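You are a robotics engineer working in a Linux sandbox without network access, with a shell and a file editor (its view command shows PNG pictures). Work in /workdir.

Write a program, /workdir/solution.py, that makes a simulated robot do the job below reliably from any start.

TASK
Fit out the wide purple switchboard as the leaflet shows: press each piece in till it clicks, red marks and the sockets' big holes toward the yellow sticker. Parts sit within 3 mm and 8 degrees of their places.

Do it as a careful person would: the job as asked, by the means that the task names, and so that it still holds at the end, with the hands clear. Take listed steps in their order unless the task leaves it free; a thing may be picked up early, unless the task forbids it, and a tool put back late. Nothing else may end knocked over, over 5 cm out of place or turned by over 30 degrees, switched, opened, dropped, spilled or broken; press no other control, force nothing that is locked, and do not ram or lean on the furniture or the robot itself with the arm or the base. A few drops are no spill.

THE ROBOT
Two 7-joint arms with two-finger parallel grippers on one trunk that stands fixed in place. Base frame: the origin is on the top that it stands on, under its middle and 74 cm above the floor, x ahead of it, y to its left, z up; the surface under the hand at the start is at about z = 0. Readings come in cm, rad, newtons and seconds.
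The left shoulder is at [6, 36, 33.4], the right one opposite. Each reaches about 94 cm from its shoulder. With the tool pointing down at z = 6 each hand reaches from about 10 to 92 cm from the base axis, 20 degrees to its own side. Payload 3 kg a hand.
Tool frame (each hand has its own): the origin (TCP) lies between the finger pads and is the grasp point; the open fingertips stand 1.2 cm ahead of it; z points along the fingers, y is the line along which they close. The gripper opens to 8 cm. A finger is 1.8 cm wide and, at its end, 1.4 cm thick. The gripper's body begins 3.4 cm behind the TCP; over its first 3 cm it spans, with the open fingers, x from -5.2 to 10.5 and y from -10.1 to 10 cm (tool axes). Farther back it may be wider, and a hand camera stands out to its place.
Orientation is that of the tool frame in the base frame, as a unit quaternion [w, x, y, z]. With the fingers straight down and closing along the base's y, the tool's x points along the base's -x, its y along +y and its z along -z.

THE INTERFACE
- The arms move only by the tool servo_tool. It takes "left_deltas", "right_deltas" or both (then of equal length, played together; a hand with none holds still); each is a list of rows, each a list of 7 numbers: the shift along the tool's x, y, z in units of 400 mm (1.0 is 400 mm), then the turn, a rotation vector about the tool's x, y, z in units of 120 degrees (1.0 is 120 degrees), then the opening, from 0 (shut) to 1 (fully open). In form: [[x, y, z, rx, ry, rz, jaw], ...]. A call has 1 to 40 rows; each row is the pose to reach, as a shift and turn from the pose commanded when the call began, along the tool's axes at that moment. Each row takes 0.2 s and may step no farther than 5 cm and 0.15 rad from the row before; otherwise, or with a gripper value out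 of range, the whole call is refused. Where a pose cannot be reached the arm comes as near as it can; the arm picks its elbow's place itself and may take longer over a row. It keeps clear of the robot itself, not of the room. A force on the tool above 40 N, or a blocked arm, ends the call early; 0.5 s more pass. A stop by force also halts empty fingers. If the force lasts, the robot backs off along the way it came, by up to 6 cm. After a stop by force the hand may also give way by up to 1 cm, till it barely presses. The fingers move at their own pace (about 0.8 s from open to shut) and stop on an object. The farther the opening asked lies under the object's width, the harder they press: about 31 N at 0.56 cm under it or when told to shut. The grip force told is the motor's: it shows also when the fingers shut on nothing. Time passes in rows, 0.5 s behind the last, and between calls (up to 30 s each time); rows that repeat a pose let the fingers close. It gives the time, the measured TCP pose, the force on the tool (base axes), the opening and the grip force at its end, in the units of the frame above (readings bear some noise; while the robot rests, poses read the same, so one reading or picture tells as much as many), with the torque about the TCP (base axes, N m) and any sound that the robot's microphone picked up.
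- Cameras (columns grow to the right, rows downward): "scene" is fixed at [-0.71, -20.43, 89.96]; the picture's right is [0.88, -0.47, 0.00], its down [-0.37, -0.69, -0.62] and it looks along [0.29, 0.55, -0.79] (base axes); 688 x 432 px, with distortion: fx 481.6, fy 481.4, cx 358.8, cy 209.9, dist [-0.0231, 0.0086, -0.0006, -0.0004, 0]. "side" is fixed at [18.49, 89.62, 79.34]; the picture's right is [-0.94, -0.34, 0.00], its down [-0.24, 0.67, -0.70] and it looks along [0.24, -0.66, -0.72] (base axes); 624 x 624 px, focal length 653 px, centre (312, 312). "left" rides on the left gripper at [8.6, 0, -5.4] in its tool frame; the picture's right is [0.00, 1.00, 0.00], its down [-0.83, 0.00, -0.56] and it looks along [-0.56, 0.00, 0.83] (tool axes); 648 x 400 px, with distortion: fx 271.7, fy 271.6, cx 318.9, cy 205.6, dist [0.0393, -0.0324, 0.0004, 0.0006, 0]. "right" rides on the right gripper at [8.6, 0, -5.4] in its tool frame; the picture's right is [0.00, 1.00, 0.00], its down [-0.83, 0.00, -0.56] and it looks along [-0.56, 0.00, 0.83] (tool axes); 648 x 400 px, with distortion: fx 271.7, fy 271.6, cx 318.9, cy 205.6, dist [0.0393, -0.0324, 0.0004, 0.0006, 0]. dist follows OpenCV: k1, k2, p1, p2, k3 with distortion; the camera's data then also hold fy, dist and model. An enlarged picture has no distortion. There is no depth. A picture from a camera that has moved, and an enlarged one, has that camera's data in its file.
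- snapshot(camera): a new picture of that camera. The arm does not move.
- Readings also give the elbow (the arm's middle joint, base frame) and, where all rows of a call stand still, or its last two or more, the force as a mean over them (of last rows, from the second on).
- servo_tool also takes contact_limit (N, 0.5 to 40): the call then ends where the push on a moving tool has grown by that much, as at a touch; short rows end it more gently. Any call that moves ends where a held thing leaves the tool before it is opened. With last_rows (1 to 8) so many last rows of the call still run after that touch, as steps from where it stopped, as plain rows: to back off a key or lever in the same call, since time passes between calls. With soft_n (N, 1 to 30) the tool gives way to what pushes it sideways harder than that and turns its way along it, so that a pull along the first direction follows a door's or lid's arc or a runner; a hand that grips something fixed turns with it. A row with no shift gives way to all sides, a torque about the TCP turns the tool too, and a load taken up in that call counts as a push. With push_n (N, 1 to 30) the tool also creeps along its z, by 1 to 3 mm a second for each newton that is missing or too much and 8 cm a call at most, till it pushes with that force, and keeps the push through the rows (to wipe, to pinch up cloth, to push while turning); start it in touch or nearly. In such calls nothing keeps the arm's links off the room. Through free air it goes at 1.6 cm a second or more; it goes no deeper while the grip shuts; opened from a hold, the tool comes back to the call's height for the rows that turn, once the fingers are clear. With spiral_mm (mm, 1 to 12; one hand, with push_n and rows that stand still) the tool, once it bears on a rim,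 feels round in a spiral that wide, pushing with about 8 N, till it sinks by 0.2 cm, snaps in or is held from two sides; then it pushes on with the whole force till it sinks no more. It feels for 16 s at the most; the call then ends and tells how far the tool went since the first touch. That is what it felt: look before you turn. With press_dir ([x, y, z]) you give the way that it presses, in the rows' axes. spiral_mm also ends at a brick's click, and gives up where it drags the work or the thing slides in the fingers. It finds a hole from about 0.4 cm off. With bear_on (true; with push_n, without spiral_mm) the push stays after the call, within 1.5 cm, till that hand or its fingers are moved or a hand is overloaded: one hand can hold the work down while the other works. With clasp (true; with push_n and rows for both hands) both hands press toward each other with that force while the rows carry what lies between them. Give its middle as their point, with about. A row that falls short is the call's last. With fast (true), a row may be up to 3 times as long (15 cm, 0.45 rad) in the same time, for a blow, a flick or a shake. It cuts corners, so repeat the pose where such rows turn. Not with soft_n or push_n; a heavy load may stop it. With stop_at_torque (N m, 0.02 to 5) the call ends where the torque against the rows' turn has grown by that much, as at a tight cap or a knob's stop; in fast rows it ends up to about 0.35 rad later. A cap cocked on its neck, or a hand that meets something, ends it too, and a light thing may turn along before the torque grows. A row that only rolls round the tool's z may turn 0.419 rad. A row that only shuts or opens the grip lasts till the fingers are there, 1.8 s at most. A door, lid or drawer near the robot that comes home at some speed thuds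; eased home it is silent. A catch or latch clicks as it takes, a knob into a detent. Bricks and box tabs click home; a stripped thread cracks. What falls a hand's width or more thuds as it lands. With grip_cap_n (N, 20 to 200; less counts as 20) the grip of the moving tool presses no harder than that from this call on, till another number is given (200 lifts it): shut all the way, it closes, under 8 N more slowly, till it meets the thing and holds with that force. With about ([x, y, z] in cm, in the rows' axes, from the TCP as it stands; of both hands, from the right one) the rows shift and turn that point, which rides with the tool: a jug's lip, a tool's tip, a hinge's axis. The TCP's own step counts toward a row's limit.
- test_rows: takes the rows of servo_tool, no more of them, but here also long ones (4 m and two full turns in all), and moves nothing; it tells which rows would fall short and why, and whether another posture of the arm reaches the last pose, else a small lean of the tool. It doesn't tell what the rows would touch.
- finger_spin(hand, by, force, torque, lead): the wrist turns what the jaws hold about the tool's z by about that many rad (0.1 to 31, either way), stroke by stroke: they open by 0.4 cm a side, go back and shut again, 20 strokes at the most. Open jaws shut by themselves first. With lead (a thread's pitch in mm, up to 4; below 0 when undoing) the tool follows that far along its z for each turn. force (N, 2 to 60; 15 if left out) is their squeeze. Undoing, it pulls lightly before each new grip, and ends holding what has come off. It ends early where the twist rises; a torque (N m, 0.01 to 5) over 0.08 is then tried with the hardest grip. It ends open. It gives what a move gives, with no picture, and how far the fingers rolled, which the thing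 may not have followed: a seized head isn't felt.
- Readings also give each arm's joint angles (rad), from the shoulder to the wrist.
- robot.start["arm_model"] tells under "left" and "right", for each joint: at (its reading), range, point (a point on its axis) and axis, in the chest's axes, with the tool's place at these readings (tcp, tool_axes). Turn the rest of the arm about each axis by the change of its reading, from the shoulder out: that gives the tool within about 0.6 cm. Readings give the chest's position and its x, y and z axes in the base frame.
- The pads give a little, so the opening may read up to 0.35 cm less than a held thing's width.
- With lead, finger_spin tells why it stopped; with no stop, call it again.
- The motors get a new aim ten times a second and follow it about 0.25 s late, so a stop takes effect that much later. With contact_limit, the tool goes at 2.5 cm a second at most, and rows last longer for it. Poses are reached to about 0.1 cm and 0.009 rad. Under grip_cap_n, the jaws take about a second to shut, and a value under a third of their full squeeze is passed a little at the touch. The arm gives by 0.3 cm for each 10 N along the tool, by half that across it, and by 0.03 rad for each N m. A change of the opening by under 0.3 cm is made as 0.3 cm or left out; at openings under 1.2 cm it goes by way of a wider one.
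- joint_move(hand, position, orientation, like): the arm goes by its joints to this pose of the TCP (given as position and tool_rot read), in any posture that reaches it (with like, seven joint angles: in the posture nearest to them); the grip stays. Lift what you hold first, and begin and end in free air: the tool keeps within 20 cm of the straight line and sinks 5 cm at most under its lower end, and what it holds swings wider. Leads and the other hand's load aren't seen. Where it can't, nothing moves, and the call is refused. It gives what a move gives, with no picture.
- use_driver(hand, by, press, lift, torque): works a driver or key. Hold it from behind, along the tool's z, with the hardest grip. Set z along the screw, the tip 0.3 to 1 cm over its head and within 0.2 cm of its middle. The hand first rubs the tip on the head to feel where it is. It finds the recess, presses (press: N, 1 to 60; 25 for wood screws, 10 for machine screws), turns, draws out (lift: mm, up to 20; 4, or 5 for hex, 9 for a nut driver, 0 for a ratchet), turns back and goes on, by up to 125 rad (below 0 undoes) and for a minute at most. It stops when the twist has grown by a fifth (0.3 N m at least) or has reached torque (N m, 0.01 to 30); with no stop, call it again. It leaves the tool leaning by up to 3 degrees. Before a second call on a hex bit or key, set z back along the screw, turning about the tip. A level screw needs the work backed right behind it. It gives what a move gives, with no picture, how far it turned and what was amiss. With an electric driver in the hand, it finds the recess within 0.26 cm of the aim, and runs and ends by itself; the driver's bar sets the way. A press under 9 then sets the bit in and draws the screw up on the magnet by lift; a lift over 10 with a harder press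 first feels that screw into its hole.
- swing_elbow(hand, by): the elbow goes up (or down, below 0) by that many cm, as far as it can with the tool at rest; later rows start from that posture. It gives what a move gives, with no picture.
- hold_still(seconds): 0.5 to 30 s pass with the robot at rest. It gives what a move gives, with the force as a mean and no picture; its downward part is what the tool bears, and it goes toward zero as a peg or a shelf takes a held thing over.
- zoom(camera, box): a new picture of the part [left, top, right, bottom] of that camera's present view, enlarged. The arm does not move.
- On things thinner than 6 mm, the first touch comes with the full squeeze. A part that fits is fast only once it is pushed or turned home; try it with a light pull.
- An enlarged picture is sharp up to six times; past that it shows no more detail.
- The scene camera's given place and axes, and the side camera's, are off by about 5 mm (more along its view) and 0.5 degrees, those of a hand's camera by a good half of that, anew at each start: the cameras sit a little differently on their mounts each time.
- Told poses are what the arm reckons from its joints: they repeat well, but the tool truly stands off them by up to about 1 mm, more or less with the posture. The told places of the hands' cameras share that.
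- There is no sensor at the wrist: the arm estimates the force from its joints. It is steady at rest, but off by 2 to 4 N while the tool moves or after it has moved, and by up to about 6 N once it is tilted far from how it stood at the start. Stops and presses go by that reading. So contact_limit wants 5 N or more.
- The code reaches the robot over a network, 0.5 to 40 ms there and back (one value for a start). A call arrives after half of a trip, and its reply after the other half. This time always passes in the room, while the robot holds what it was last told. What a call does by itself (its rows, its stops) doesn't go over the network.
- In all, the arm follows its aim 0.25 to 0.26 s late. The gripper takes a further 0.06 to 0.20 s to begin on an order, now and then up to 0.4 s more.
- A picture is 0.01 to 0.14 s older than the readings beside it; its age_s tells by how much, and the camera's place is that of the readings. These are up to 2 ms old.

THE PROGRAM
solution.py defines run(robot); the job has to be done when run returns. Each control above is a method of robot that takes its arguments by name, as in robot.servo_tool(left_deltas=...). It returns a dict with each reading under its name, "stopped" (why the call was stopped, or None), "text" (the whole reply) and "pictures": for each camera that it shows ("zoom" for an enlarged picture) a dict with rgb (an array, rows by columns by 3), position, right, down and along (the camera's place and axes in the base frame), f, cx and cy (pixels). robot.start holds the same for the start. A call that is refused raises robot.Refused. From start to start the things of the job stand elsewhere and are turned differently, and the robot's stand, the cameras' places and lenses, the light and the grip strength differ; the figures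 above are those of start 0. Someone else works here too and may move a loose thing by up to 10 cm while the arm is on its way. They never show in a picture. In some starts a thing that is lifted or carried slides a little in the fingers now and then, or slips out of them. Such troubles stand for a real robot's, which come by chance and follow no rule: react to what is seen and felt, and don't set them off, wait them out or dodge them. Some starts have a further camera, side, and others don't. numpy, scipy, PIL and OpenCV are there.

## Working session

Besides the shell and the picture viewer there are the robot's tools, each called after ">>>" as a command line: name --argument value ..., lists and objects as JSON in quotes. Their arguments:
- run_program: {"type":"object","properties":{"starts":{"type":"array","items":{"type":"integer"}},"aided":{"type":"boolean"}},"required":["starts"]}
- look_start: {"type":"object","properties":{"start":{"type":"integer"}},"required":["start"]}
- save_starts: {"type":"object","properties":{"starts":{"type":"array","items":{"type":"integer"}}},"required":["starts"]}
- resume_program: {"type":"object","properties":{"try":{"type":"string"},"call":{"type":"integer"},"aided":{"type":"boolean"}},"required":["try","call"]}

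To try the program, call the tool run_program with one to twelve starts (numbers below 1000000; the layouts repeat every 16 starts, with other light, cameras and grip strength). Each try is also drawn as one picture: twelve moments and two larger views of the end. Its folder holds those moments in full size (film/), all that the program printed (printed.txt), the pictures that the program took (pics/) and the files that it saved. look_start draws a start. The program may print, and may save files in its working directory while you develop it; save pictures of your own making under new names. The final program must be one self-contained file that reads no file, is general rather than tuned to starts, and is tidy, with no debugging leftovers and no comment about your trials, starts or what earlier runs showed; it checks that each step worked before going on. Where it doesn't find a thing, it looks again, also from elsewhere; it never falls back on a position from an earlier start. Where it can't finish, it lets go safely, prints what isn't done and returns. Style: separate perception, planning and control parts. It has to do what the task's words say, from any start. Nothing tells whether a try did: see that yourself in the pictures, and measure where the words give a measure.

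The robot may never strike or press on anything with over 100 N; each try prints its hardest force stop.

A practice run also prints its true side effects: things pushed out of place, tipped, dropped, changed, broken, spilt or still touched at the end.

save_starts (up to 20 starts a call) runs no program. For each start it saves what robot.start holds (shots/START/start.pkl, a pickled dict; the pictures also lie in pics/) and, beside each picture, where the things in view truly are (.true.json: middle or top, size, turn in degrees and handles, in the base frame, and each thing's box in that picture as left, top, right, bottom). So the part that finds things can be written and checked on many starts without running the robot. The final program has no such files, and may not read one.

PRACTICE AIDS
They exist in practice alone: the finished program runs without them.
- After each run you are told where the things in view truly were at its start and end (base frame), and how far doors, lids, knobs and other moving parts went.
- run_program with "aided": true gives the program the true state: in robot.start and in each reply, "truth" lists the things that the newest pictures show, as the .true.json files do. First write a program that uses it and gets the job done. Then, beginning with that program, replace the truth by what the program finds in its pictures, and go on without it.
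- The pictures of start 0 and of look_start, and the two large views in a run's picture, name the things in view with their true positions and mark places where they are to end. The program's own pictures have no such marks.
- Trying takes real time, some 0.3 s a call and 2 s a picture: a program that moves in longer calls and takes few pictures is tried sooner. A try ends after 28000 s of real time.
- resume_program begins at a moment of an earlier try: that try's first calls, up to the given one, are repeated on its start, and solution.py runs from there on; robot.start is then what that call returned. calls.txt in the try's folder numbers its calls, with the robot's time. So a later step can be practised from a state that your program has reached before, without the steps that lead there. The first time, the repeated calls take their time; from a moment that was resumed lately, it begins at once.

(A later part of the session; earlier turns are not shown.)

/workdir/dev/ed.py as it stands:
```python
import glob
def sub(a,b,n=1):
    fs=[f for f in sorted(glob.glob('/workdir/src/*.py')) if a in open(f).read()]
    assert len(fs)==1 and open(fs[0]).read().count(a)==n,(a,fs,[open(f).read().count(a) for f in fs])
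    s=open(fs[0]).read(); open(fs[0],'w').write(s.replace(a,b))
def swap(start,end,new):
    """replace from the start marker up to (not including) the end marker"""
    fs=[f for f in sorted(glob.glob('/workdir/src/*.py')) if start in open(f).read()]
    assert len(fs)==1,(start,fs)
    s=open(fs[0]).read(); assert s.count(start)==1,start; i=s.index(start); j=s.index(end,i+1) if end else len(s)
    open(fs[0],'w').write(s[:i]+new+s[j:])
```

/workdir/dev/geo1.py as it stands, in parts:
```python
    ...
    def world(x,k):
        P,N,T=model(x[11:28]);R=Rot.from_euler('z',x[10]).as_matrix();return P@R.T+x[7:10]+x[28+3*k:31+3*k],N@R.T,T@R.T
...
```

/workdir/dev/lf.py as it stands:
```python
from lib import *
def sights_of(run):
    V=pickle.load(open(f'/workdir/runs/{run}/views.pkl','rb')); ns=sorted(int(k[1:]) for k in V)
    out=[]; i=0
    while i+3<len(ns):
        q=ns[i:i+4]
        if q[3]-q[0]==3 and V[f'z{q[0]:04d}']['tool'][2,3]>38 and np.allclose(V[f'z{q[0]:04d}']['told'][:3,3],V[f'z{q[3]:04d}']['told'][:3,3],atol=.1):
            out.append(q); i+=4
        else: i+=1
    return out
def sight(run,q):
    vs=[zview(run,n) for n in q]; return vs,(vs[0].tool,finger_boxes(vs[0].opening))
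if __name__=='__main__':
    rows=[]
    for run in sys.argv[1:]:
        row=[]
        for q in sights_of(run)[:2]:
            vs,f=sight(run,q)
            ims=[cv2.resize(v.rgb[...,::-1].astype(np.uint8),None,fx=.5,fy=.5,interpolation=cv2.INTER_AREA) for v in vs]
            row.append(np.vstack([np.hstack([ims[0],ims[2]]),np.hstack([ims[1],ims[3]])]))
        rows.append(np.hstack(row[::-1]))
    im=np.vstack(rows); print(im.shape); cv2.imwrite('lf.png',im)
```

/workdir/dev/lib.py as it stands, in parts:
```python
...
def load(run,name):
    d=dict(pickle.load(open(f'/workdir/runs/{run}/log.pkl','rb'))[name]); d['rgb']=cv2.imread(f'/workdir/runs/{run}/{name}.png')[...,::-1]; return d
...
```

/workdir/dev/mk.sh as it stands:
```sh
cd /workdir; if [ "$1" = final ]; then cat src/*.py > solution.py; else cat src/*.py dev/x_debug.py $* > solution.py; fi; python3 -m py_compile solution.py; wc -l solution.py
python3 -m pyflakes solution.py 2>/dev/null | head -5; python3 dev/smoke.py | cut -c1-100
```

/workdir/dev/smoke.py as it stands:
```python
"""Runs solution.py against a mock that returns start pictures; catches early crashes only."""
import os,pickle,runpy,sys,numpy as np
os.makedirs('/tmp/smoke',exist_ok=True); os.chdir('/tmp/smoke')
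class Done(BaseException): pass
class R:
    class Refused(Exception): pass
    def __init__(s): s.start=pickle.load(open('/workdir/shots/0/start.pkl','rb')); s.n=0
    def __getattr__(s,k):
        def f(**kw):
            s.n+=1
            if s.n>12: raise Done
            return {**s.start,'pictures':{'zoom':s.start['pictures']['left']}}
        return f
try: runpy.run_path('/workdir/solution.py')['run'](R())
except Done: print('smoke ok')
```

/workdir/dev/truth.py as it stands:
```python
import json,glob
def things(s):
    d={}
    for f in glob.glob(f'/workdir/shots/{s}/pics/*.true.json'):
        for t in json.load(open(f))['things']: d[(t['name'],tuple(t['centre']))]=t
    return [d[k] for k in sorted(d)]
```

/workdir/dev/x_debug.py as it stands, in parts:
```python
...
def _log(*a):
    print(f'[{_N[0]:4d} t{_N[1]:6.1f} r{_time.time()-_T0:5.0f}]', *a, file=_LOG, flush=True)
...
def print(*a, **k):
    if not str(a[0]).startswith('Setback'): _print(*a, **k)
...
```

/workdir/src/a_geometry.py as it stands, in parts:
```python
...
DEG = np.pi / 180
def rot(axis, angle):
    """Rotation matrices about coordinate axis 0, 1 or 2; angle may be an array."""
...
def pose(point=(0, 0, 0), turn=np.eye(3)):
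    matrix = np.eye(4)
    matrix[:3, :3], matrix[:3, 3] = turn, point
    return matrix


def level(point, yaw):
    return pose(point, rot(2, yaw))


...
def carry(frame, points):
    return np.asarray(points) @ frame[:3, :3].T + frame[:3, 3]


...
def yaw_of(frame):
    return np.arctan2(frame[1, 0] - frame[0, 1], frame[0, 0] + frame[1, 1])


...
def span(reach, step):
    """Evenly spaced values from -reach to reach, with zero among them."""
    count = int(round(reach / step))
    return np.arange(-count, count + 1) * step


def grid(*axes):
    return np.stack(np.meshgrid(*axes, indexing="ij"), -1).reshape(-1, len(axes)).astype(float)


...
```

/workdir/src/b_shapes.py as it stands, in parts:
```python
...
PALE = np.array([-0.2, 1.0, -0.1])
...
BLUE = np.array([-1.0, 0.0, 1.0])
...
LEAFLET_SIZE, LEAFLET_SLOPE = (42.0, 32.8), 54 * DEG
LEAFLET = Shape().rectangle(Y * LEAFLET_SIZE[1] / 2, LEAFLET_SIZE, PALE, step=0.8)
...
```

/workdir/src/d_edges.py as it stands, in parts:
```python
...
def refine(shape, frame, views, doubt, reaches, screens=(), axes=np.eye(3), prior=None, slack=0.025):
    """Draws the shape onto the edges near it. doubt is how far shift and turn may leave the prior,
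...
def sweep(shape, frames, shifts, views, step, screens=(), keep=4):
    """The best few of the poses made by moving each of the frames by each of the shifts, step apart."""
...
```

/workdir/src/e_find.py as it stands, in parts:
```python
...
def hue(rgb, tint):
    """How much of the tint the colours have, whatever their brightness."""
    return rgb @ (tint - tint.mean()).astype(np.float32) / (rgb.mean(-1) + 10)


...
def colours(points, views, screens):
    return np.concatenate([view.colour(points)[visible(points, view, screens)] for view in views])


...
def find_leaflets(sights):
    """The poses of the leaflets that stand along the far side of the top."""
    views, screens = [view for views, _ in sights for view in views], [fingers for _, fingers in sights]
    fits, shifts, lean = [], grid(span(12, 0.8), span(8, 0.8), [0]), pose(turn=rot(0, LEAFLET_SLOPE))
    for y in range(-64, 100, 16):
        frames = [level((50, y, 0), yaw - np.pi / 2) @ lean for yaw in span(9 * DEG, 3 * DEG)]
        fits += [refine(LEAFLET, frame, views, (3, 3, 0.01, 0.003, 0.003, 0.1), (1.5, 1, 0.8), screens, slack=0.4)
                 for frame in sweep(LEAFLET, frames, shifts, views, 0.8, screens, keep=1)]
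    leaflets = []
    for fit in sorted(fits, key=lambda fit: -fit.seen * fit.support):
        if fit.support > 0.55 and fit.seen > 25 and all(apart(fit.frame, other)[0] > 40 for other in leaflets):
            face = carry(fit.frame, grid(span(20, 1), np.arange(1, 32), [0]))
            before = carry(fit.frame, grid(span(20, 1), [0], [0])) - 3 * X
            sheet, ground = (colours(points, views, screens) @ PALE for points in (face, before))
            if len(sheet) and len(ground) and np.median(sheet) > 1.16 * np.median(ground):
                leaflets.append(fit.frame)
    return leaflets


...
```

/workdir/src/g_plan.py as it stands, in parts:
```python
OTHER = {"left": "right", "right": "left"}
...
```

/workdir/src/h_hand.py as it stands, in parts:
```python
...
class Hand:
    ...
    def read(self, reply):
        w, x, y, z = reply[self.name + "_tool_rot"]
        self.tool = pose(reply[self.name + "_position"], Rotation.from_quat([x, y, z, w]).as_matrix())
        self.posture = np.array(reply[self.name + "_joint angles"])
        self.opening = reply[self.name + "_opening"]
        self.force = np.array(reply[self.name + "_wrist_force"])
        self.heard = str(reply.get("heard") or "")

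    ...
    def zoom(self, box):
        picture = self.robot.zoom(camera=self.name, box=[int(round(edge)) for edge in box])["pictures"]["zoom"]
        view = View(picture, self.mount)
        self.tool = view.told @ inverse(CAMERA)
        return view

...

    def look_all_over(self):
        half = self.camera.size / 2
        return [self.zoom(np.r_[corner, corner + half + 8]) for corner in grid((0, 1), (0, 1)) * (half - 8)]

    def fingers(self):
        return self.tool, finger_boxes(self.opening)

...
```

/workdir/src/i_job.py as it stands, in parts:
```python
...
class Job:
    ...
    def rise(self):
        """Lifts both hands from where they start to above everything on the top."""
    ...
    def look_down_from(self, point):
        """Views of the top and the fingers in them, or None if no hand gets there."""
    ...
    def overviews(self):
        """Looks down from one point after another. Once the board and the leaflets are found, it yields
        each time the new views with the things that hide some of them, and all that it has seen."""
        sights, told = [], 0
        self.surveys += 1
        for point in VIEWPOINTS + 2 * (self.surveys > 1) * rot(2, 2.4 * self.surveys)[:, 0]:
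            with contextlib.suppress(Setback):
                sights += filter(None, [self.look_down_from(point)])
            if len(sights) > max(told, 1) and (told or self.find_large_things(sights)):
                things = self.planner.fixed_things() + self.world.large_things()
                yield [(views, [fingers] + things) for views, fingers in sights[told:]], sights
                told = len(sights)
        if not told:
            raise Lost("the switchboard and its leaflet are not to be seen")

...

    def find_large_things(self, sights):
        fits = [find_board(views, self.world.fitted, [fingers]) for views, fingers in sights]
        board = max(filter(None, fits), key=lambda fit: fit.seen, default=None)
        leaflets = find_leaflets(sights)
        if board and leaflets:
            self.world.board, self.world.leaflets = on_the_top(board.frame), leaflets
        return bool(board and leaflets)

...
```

View /workdir/dev/lf.png

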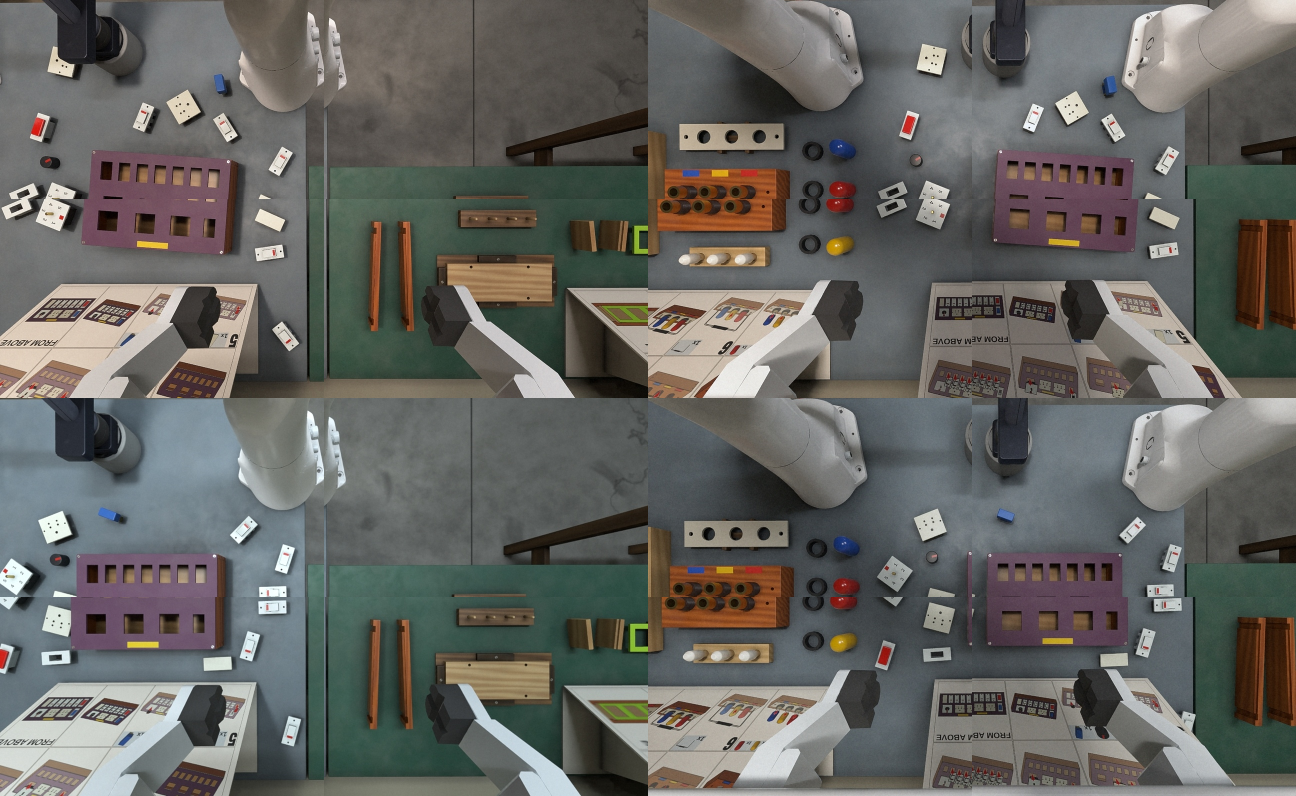

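```bash
cd /workdir/dev; export OMP_NUM_THREADS=1; cat > lf2.py <<'EOF'
from lf import *
for run in sys.argv[1:]:
    sights=[sight(run,q) for q in sights_of(run)[:2]]
    views, screens = [view for views, _ in sights for view in views], [fingers for _, fingers in sights]
    fits, shifts, lean = [], grid(span(12, 0.8), span(8, 0.8), [0]), pose(turn=rot(0, LEAFLET_SLOPE))
    for y in range(-64, 100, 16):
        frames = [level((50, y, 0), yaw - np.pi / 2) @ lean for yaw in span(9 * DEG, 3 * DEG)]
        fits += [refine(LEAFLET, frame, views, (3, 3, 0.01, 0.003, 0.003, 0.1), (1.5, 1, 0.8), screens, slack=0.4)
                 for frame in sweep(LEAFLET, frames, shifts, views, 0.8, screens, keep=1)]
    print(run)
    for fit in fits:
        face = carry(fit.frame, grid(span(20, 1), np.arange(1, 32), [0]))
        before = carry(fit.frame, grid(span(20, 1), [0], [0])) - 3 * X
        sheet, ground = (colours(points, views, screens) @ PALE for points in (face, before))
        print(fit.frame[:2,3], round(yaw_of(fit.frame)/DEG), f'{fit.support:.2f} {fit.seen:.0f}', len(sheet) and len(ground) and round(np.median(sheet)/np.median(ground),2))
EOF
python3 lf2.py 039_start60 039_start62; python3 - <<'EOF'
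import sys; sys.path.insert(0,'/workdir/dev')
from truth import things
for s in range(16):
    print(s,[(t['name'],[round(c,1) for c in t['centre']],round(t['yaw'])) for t in things(s) if 'leaflet' in t['name'] or 'wide' in t['name']])
EOF
```

```text
039_start60
[ 48.802 -56.   ] -90 1.00 42 1.64
[ 48.807 -48.838] -90 0.93 36 1.66
[ 48.968 -34.247] -91 0.46 40 1.0
[ 47.345 -10.01 ] -90 0.63 73 1.11
[47.336  4.313] -90 0.61 78 1.08
[47.328  9.464] -90 0.89 132 1.12
[39.97  28.724] -83 0.46 84 1.1
[48.08  39.757] -93 0.39 43 0.84
[43.221 62.733] -90 0.55 91 0.97
[43.163 71.116] -90 0.49 55 0.95
[43.11  87.369] -90 0.68 31 1.02
039_start62
[ 48.765 -63.666] -90 0.79 43 1.67
[ 48.777 -55.201] -90 1.00 44 1.65
[ 48.922 -34.368] -91 0.52 45 1.08
[47.362 -7.581] -90 0.67 79 1.29
[47.372 -1.191] -90 0.76 82 1.28
[47.373  9.355] -90 0.90 118 1.06
[47.39  28.172] -90 0.42 61 0.93
[56.082 48.704] -97 0.41 40 1.01
[43.151 62.661] -90 0.54 90 0.98
[43.189 71.141] -90 0.52 58 0.93
[48.581 96.042] -89 0.81 37 0.88
0 [('switchboard leaflet', [61.9, 24.5, 13.3], -90), ('wide purple switchboard', [37.7, 25.7, 2.5], -93)]
1 [('switchboard leaflet', [54.9, 6.3, 13.3], -89), ('wide purple switchboard', [33.3, 8.8, 2.5], -86)]
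2 [('switchboard leaflet', [62.2, 34.0, 13.3], -90), ('wide purple switchboard', [36.5, 34.5, 2.5], -90)]
3 [('switchboard leaflet', [61.9, 14.5, 13.3], -90), ('wide purple switchboard', [35.8, 13.2, 2.5], -89)]
4 [('switchboard leaflet', [56.9, 9.5, 13.3], -90), ('wide purple switchboard', [31.5, 9.5, 2.5], -90)]
5 [('switchboard leaflet', [60.1, 19.5, 13.3], -87), ('wide purple switchboard', [36.5, 19.5, 2.5], -90)]
6 [('switchboard leaflet', [61.9, 24.5, 13.3], -90), ('wide purple switchboard', [37.7, 24.7, 2.5], -91)]
7 [('switchboard leaflet', [61.9, 14.5, 13.3], -90), ('wide purple switchboard', [34.7, 13.4, 2.5], -91)]
8 [('switchboard leaflet', [61.9, 14.5, 13.3], -90), ('wide purple switchboard', [35.4, 12.9, 2.5], -90)]
9 [('switchboard leaflet', [61.2, 6.1, 13.3], -90), ('wide purple switchboard', [40.8, 10.9, 2.5], -88)]
10 [('switchboard leaflet', [61.9, 24.5, 13.3], -90), ('wide purple switchboard', [36.5, 24.5, 2.5], -90)]
11 [('switchboard leaflet', [61.4, 11.5, 13.3], -92), ('wide purple switchboard', [37.8, 7.7, 2.5], -95)]
12 [('switchboard leaflet', [56.9, 9.5, 13.3], -90), ('wide purple switchboard', [31.3, 11.6, 2.5], -94)]
13 [('wide purple switchboard', [30.4, 10.4, 2.5], -88)]
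14 [('switchboard leaflet', [56.9, 9.5, 13.3], -90), ('wide purple switchboard', [31.5, 9.5, 2.5], -90)]
15 [('switchboard leaflet', [61.2, 14.9, 13.3], -91), ('wide purple switchboard', [36.5, 14.5, 2.5], -90)]
```

```bash
cd /workdir/dev; export OMP_NUM_THREADS=1; ls ../runs/*/views.pkl | wc -l; cat > lf3.py <<'EOF'
from lf import *
from multiprocessing import Pool
def cands(run):
    ss=sights_of(run)[:2]
    if len(ss)<2: return run,[]
    sights=[sight(run,q) for q in ss]
    views, screens = [view for views, _ in sights for view in views], [fingers for _, fingers in sights]
    fits, shifts, lean = [], grid(span(12, 0.8), span(8, 0.8), [0]), pose(turn=rot(0, LEAFLET_SLOPE))
    for y in range(-64, 100, 16):
        frames = [level((50, y, 0), yaw - np.pi / 2) @ lean for yaw in span(9 * DEG, 3 * DEG)]
        fits += [refine(LEAFLET, frame, views, (3, 3, 0.01, 0.003, 0.003, 0.1), (1.5, 1, 0.8), screens, slack=0.4)
                 for frame in sweep(LEAFLET, frames, shifts, views, 0.8, screens, keep=1)]
    return run,[(f.frame,f.support,f.seen) for f in fits]
if __name__=='__main__':
    runs={}
    for p in sorted(glob.glob('/workdir/runs/*/views.pkl')):
        r=p.split('/')[-2]
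        if int(r[:3])>=21 and os.path.exists(f'/workdir/runs/{r}/debug.txt') and 'leaflets [' in open(f'/workdir/runs/{r}/debug.txt').read(): runs[int(r.split('start')[1])]=r
    print(len(runs))
    with Pool(2) as p: res=dict(p.map(cands,runs.values()))
    pickle.dump(res,open('lf_cands.pkl','wb'))
EOF
time python3 lf3.py
```

```text
77
34
real	0m48.001s
user	1m17.695s
sys	0m7.263s
```

```bash
cd /workdir/dev; export OMP_NUM_THREADS=1; python3 - <<'EOF'
from lib import *
ims=[]
for s in (0,1,2,3,5,9,11,13,15):
    im=cv2.imread(sorted(glob.glob(f'/workdir/shots/{s}/pics/*scene.png'))[0]); im=cv2.resize(im,(430,270),interpolation=cv2.INTER_AREA); cv2.putText(im,str(s),(5,25),0,.9,(0,255,255),2); ims.append(im)
cv2.imwrite('lf.png',np.vstack([np.hstack(ims[i:i+3]) for i in (0,3,6)]))
EOF
```

```text
(no output)
```

View /workdir/dev/lf.png

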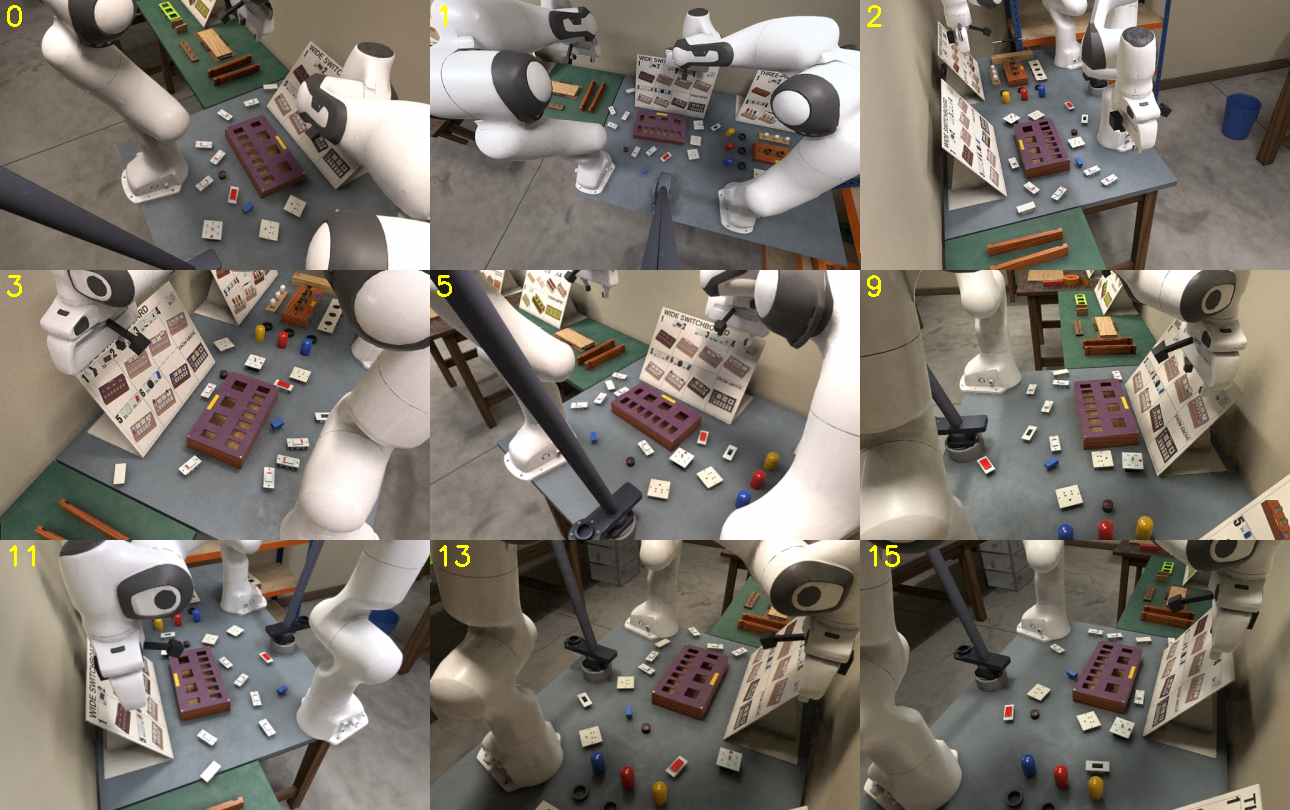

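```bash
cd /workdir/dev; export OMP_NUM_THREADS=1; cat > lf4.py <<'EOF'
from lf import *
res=pickle.load(open('lf_cands.pkl','rb'))
MAIN={0:24.5,1:5.8,2:34.4,3:14.5,4:9.4,5:19.2,6:24.7,7:14.5,8:14.5,9:5.7,10:24.6,11:11.8,12:9.3,13:13.9,14:9.3,15:14.9}
rows=[]
for run,cs in res.items():
    s=int(run.split('start')[1]); sights=[sight(run,q) for q in sights_of(run)[:2]]
    views, screens = [view for views, _ in sights for view in views], [fingers for _, fingers in sights]
    for F,sup,seen in cs:
        if sup<.5 or seen<20: continue
        face = carry(F, grid(span(20, 1), np.arange(1, 32), [0])); strip=carry(F, grid(span(20, 1), [.7], [0]))
        before = carry(F, grid(span(20, 1), [0], [0])) - 1.5 * X
        f,st,g=(colours(p,views,screens) for p in (face,strip,before))
        if not len(f) or not len(g) or not len(st): continue
        y=F[1,3]; lab='main' if abs(y-MAIN[s%16])<1.5 and 44<F[0,3]<54 else 'right' if y<-25 and sup>.8 else 'shift' if -25<y<MAIN[s%16]+20 else 'other'
        rows.append((lab,s,F[0,3],y,sup,seen,np.median(f@PALE)/np.median(g@PALE),np.median(st@PALE)/np.median(g@PALE),np.median(hue(g,BLUE))-np.median(hue(f,BLUE)),np.percentile(hue(g,BLUE),30)-np.percentile(hue(st,BLUE),70)))
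for lab in ('main','right','shift','other'):
    a=np.array([r[1:] for r in rows if r[0]==lab]); print(lab,len(a)); print(' min',a.min(0)[3:],'\n max',a.max(0)[3:])
for r in sorted([r for r in rows if r[0]=='other' and (r[-2]>.08 or r[4]>.7)],key=lambda r:r[1]%16): print(np.round(r[1:],2))
EOF
python3 lf4.py
```

```text
main 39
 min [ 0.751 84.09   1.096  1.364  0.055 -0.132] 
 max [  0.982 154.739   2.128   1.838   0.245   0.184]
right 55
 min [ 0.801 28.025  1.309  1.291  0.176  0.045] 
 max [ 1.    78.044  1.845  1.729  0.235  0.21 ]
shift 64
 min [ 0.509 45.559  1.049  1.043 -0.023 -0.361] 
 max [  0.851 123.78    1.722   1.652   0.199   0.177]
other 107
 min [ 0.5   20.452  0.738  0.994 -0.557 -0.665] 
 max [ 0.873 91.089  1.806  2.271  0.348  0.207]
[  0.    53.68 -58.4    0.64  20.45   1.64   1.48   0.23   0.19]
[ 0.   52.22 44.91  0.61 66.65  1.07  1.51  0.16 -0.01]
[ 0.   48.24 86.4   0.7  26.01  1.16  1.77 -0.16 -0.08]
[ 48.    53.98 -56.     0.66  23.23   1.66   1.53   0.24   0.19]
[ 48.    53.97 -47.87   0.69  25.63   1.67   1.54   0.24   0.21]
[ 48.    54.03 -40.31   0.71  36.74   1.65   1.58   0.23   0.2 ]
[48.   52.37 44.77  0.61 64.08  1.11  1.59  0.17 -0.02]
[ 64.    53.6  -57.6    0.71  26.89   1.64   1.38   0.23   0.18]
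[ 64.    53.62 -42.07   0.66  32.55   1.62   1.43   0.22   0.18]
[64.   48.51 86.4   0.76 27.35  1.15  1.72 -0.11 -0.06]
[  1.    48.71 -63.89   0.78  41.44   1.78   1.6    0.21   0.19]
[  1.    47.23 -25.98   0.58  78.24   1.18   1.39   0.18   0.  ]
[ 1.   48.65 96.87  0.87 36.65  0.8   1.56  0.34 -0.38]
[ 65.    47.21 -25.89   0.61  77.54   1.16   1.39   0.19  -0.  ]
[ 2.   52.76 56.82  0.65 64.51  1.67  1.54  0.16  0.13]
[ 66.    53.85 -42.77   0.5   24.02   0.96   1.28   0.26   0.16]
[66.   52.63 56.58  0.62 59.74  1.74  1.55  0.12  0.04]
[ 3.   48.56 89.6   0.71 30.54  1.23  1.69 -0.03 -0.59]
[ 4.   48.47 97.65  0.73 34.84  0.96  1.85  0.32 -0.42]
[20.   48.38 99.43  0.62 28.55  0.84  1.64  0.28 -0.32]
[ 68.    48.96 -63.67   0.78  41.35   1.77   1.52   0.21   0.21]
[ 68.    49.   -34.32   0.55  49.06   1.18   1.25   0.2   -0.  ]
[ 68.    48.27 100.97   0.66  26.93   0.88   1.6    0.3   -0.25]
[ 5.   48.3  83.36  0.71 29.02  1.13  1.75 -0.12 -0.05]
[  6.    53.99 -57.6    0.76  28.73   1.74   1.39   0.2    0.18]
[  6.    53.99 -47.94   0.73  29.39   1.7    1.38   0.21   0.17]
[ 6.   52.44 45.23  0.66 68.93  1.08  1.16  0.15 -0.02]
[ 70.    53.88 -56.8    0.75  29.32   1.66   1.66   0.24   0.19]
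[ 70.    53.86 -47.99   0.74  30.42   1.64   1.66   0.24   0.19]
[70.   52.35 45.05  0.65 73.35  1.16  1.34  0.16 -0.01]
[70.   48.4  87.2   0.76 28.    1.28  1.94 -0.17 -0.12]
[  9.    51.71 -25.1    0.59  62.86   1.12   1.15   0.09  -0.01]
[ 9.   53.62 97.6   0.73 27.68  0.98  1.71  0.34 -0.36]
[ 10.    54.08 -56.     0.65  24.2    1.62   1.35   0.23   0.19]
[ 10.    54.09 -37.76   0.62  37.58   1.59   1.59   0.23   0.19]
[10.   53.01 55.66  0.54 48.29  0.99  1.09  0.09 -0.03]
[10.   48.37 87.2   0.78 28.    1.34  1.86 -0.1  -0.08]
[10.   48.37 91.2   0.71 29.04  1.31  1.8  -0.02 -0.09]
[43.   53.37 96.8   0.66 22.3   0.92  1.7   0.35 -0.35]
[ 12.    49.07 -34.8    0.57  44.21   1.13   1.27   0.09  -0.01]
[12.   48.7  96.58  0.82 37.62  0.93  1.72  0.31 -0.44]
[ 13.    48.36 100.5    0.59  27.75   0.74   1.71   0.34  -0.26]
[45.   48.71 97.23  0.77 33.03  0.86  1.65  0.32 -0.39]
[ 61.    48.39 100.76   0.55  30.38   0.81   1.56   0.33  -0.29]
[ 14.    49.01 -34.86   0.52  43.55   1.04   1.05   0.18  -0.  ]
[ 14.    48.3  100.52   0.54  30.03   0.86   1.75   0.35  -0.31]
[ 62.    48.76 -63.67   0.79  42.81   1.81   1.46   0.22   0.2 ]
[ 62.    48.92 -34.37   0.52  44.53   1.16   1.42   0.19  -0.  ]
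[62.   48.58 96.04  0.81 36.53  0.96  1.8   0.3  -0.43]
[63.   48.62 88.    0.73 31.57  1.22  1.75 -0.12 -0.62]
```

```bash
cd /workdir; grep -l "arm was stopped" runs/*/debug.txt runs/*/printed.txt 2>/dev/null; cp -r src dev/src_v2; cd dev; cat > x_survey.py <<'EOF'

def _do(self):
    self.rise()
    for _ in self.overviews():
        _log('leaflets', [l[:2, 3] for l in self.world.leaflets]); return
Job.do = _do
Job.clear_hands = lambda self: None
EOF
python3 - <<'EOF'
from ed import *
sub('''    def look_all_over(self):
''','''    def look_ahead(self):
        return [self.zoom(np.r_[0, 0, self.camera.size])], self.fingers()

    def look_all_over(self):
''')
sub('''        sights, told = [], 0
        self.surveys += 1
''','''        sights, from_afar, told = [], [], 0
        self.surveys += 1
''')
sub('''                sights += filter(None, [self.look_down_from(point)])
            if len(sights) > max(told, 1) and (told or self.find_large_things(sights)):
''','''                sights += filter(None, [self.look_down_from(point)])
                from_afar += [] if told else [self.hands[OTHER[self.working]].look_ahead()]
            if len(sights) > max(told, 1) and (told or self.find_large_things(sights, from_afar)):
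''')
sub('''    def find_large_things(self, sights):
''','''    def find_large_things(self, sights, from_afar):
''')
sub('''        leaflets = find_leaflets(sights)
''','''        leaflets = find_leaflets(sights + from_afar)
''')
swap('''            face = carry(fit.frame, grid(span(20, 1), np.arange(1, 32), [0]))''','''                leaflets.append(fit.frame)''','''            margin = carry(fit.frame, grid(span(20, 1), [0.7], [0]))
            before = carry(fit.frame, grid(span(20, 1), [0], [0])) - 1.5 * X
            sheet, ground = (colours(points, views, screens) @ PALE for points in (margin, before))
            if len(sheet) and len(ground) and np.median(sheet) > 1.15 * np.median(ground):
''')
EOF
sed -n '/^def find_leaflets/,/^def find_parts/p' ../src/e_find.py; cd ..; bash dev/mk.sh dev/x_survey.py
```

```text
runs/039_start62/debug.txt
def find_leaflets(sights):
    """The poses of the leaflets that stand along the far side of the top."""
    views, screens = [view for views, _ in sights for view in views], [fingers for _, fingers in sights]
    fits, shifts, lean = [], grid(span(12, 0.8), span(8, 0.8), [0]), pose(turn=rot(0, LEAFLET_SLOPE))
    for y in range(-64, 100, 16):
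        frames = [level((50, y, 0), yaw - np.pi / 2) @ lean for yaw in span(9 * DEG, 3 * DEG)]
        fits += [refine(LEAFLET, frame, views, (3, 3, 0.01, 0.003, 0.003, 0.1), (1.5, 1, 0.8), screens, slack=0.4)
                 for frame in sweep(LEAFLET, frames, shifts, views, 0.8, screens, keep=1)]
    leaflets = []
    for fit in sorted(fits, key=lambda fit: -fit.seen * fit.support):
        if fit.support > 0.55 and fit.seen > 25 and all(apart(fit.frame, other)[0] > 40 for other in leaflets):
            margin = carry(fit.frame, grid(span(20, 1), [0.7], [0]))
            before = carry(fit.frame, grid(span(20, 1), [0], [0])) - 1.5 * X
            sheet, ground = (colours(points, views, screens) @ PALE for points in (margin, before))
            if len(sheet) and len(ground) and np.median(sheet) > 1.15 * np.median(ground):
                leaflets.append(fit.frame)
    return leaflets


def find_parts(views, screens, height=0.0):
2442 solution.py
Stopping: the left hand fell short.
Not fitted: socket, socket, regulator, fuse holder, switch, switch, switch, switch, switch, blank, n
```

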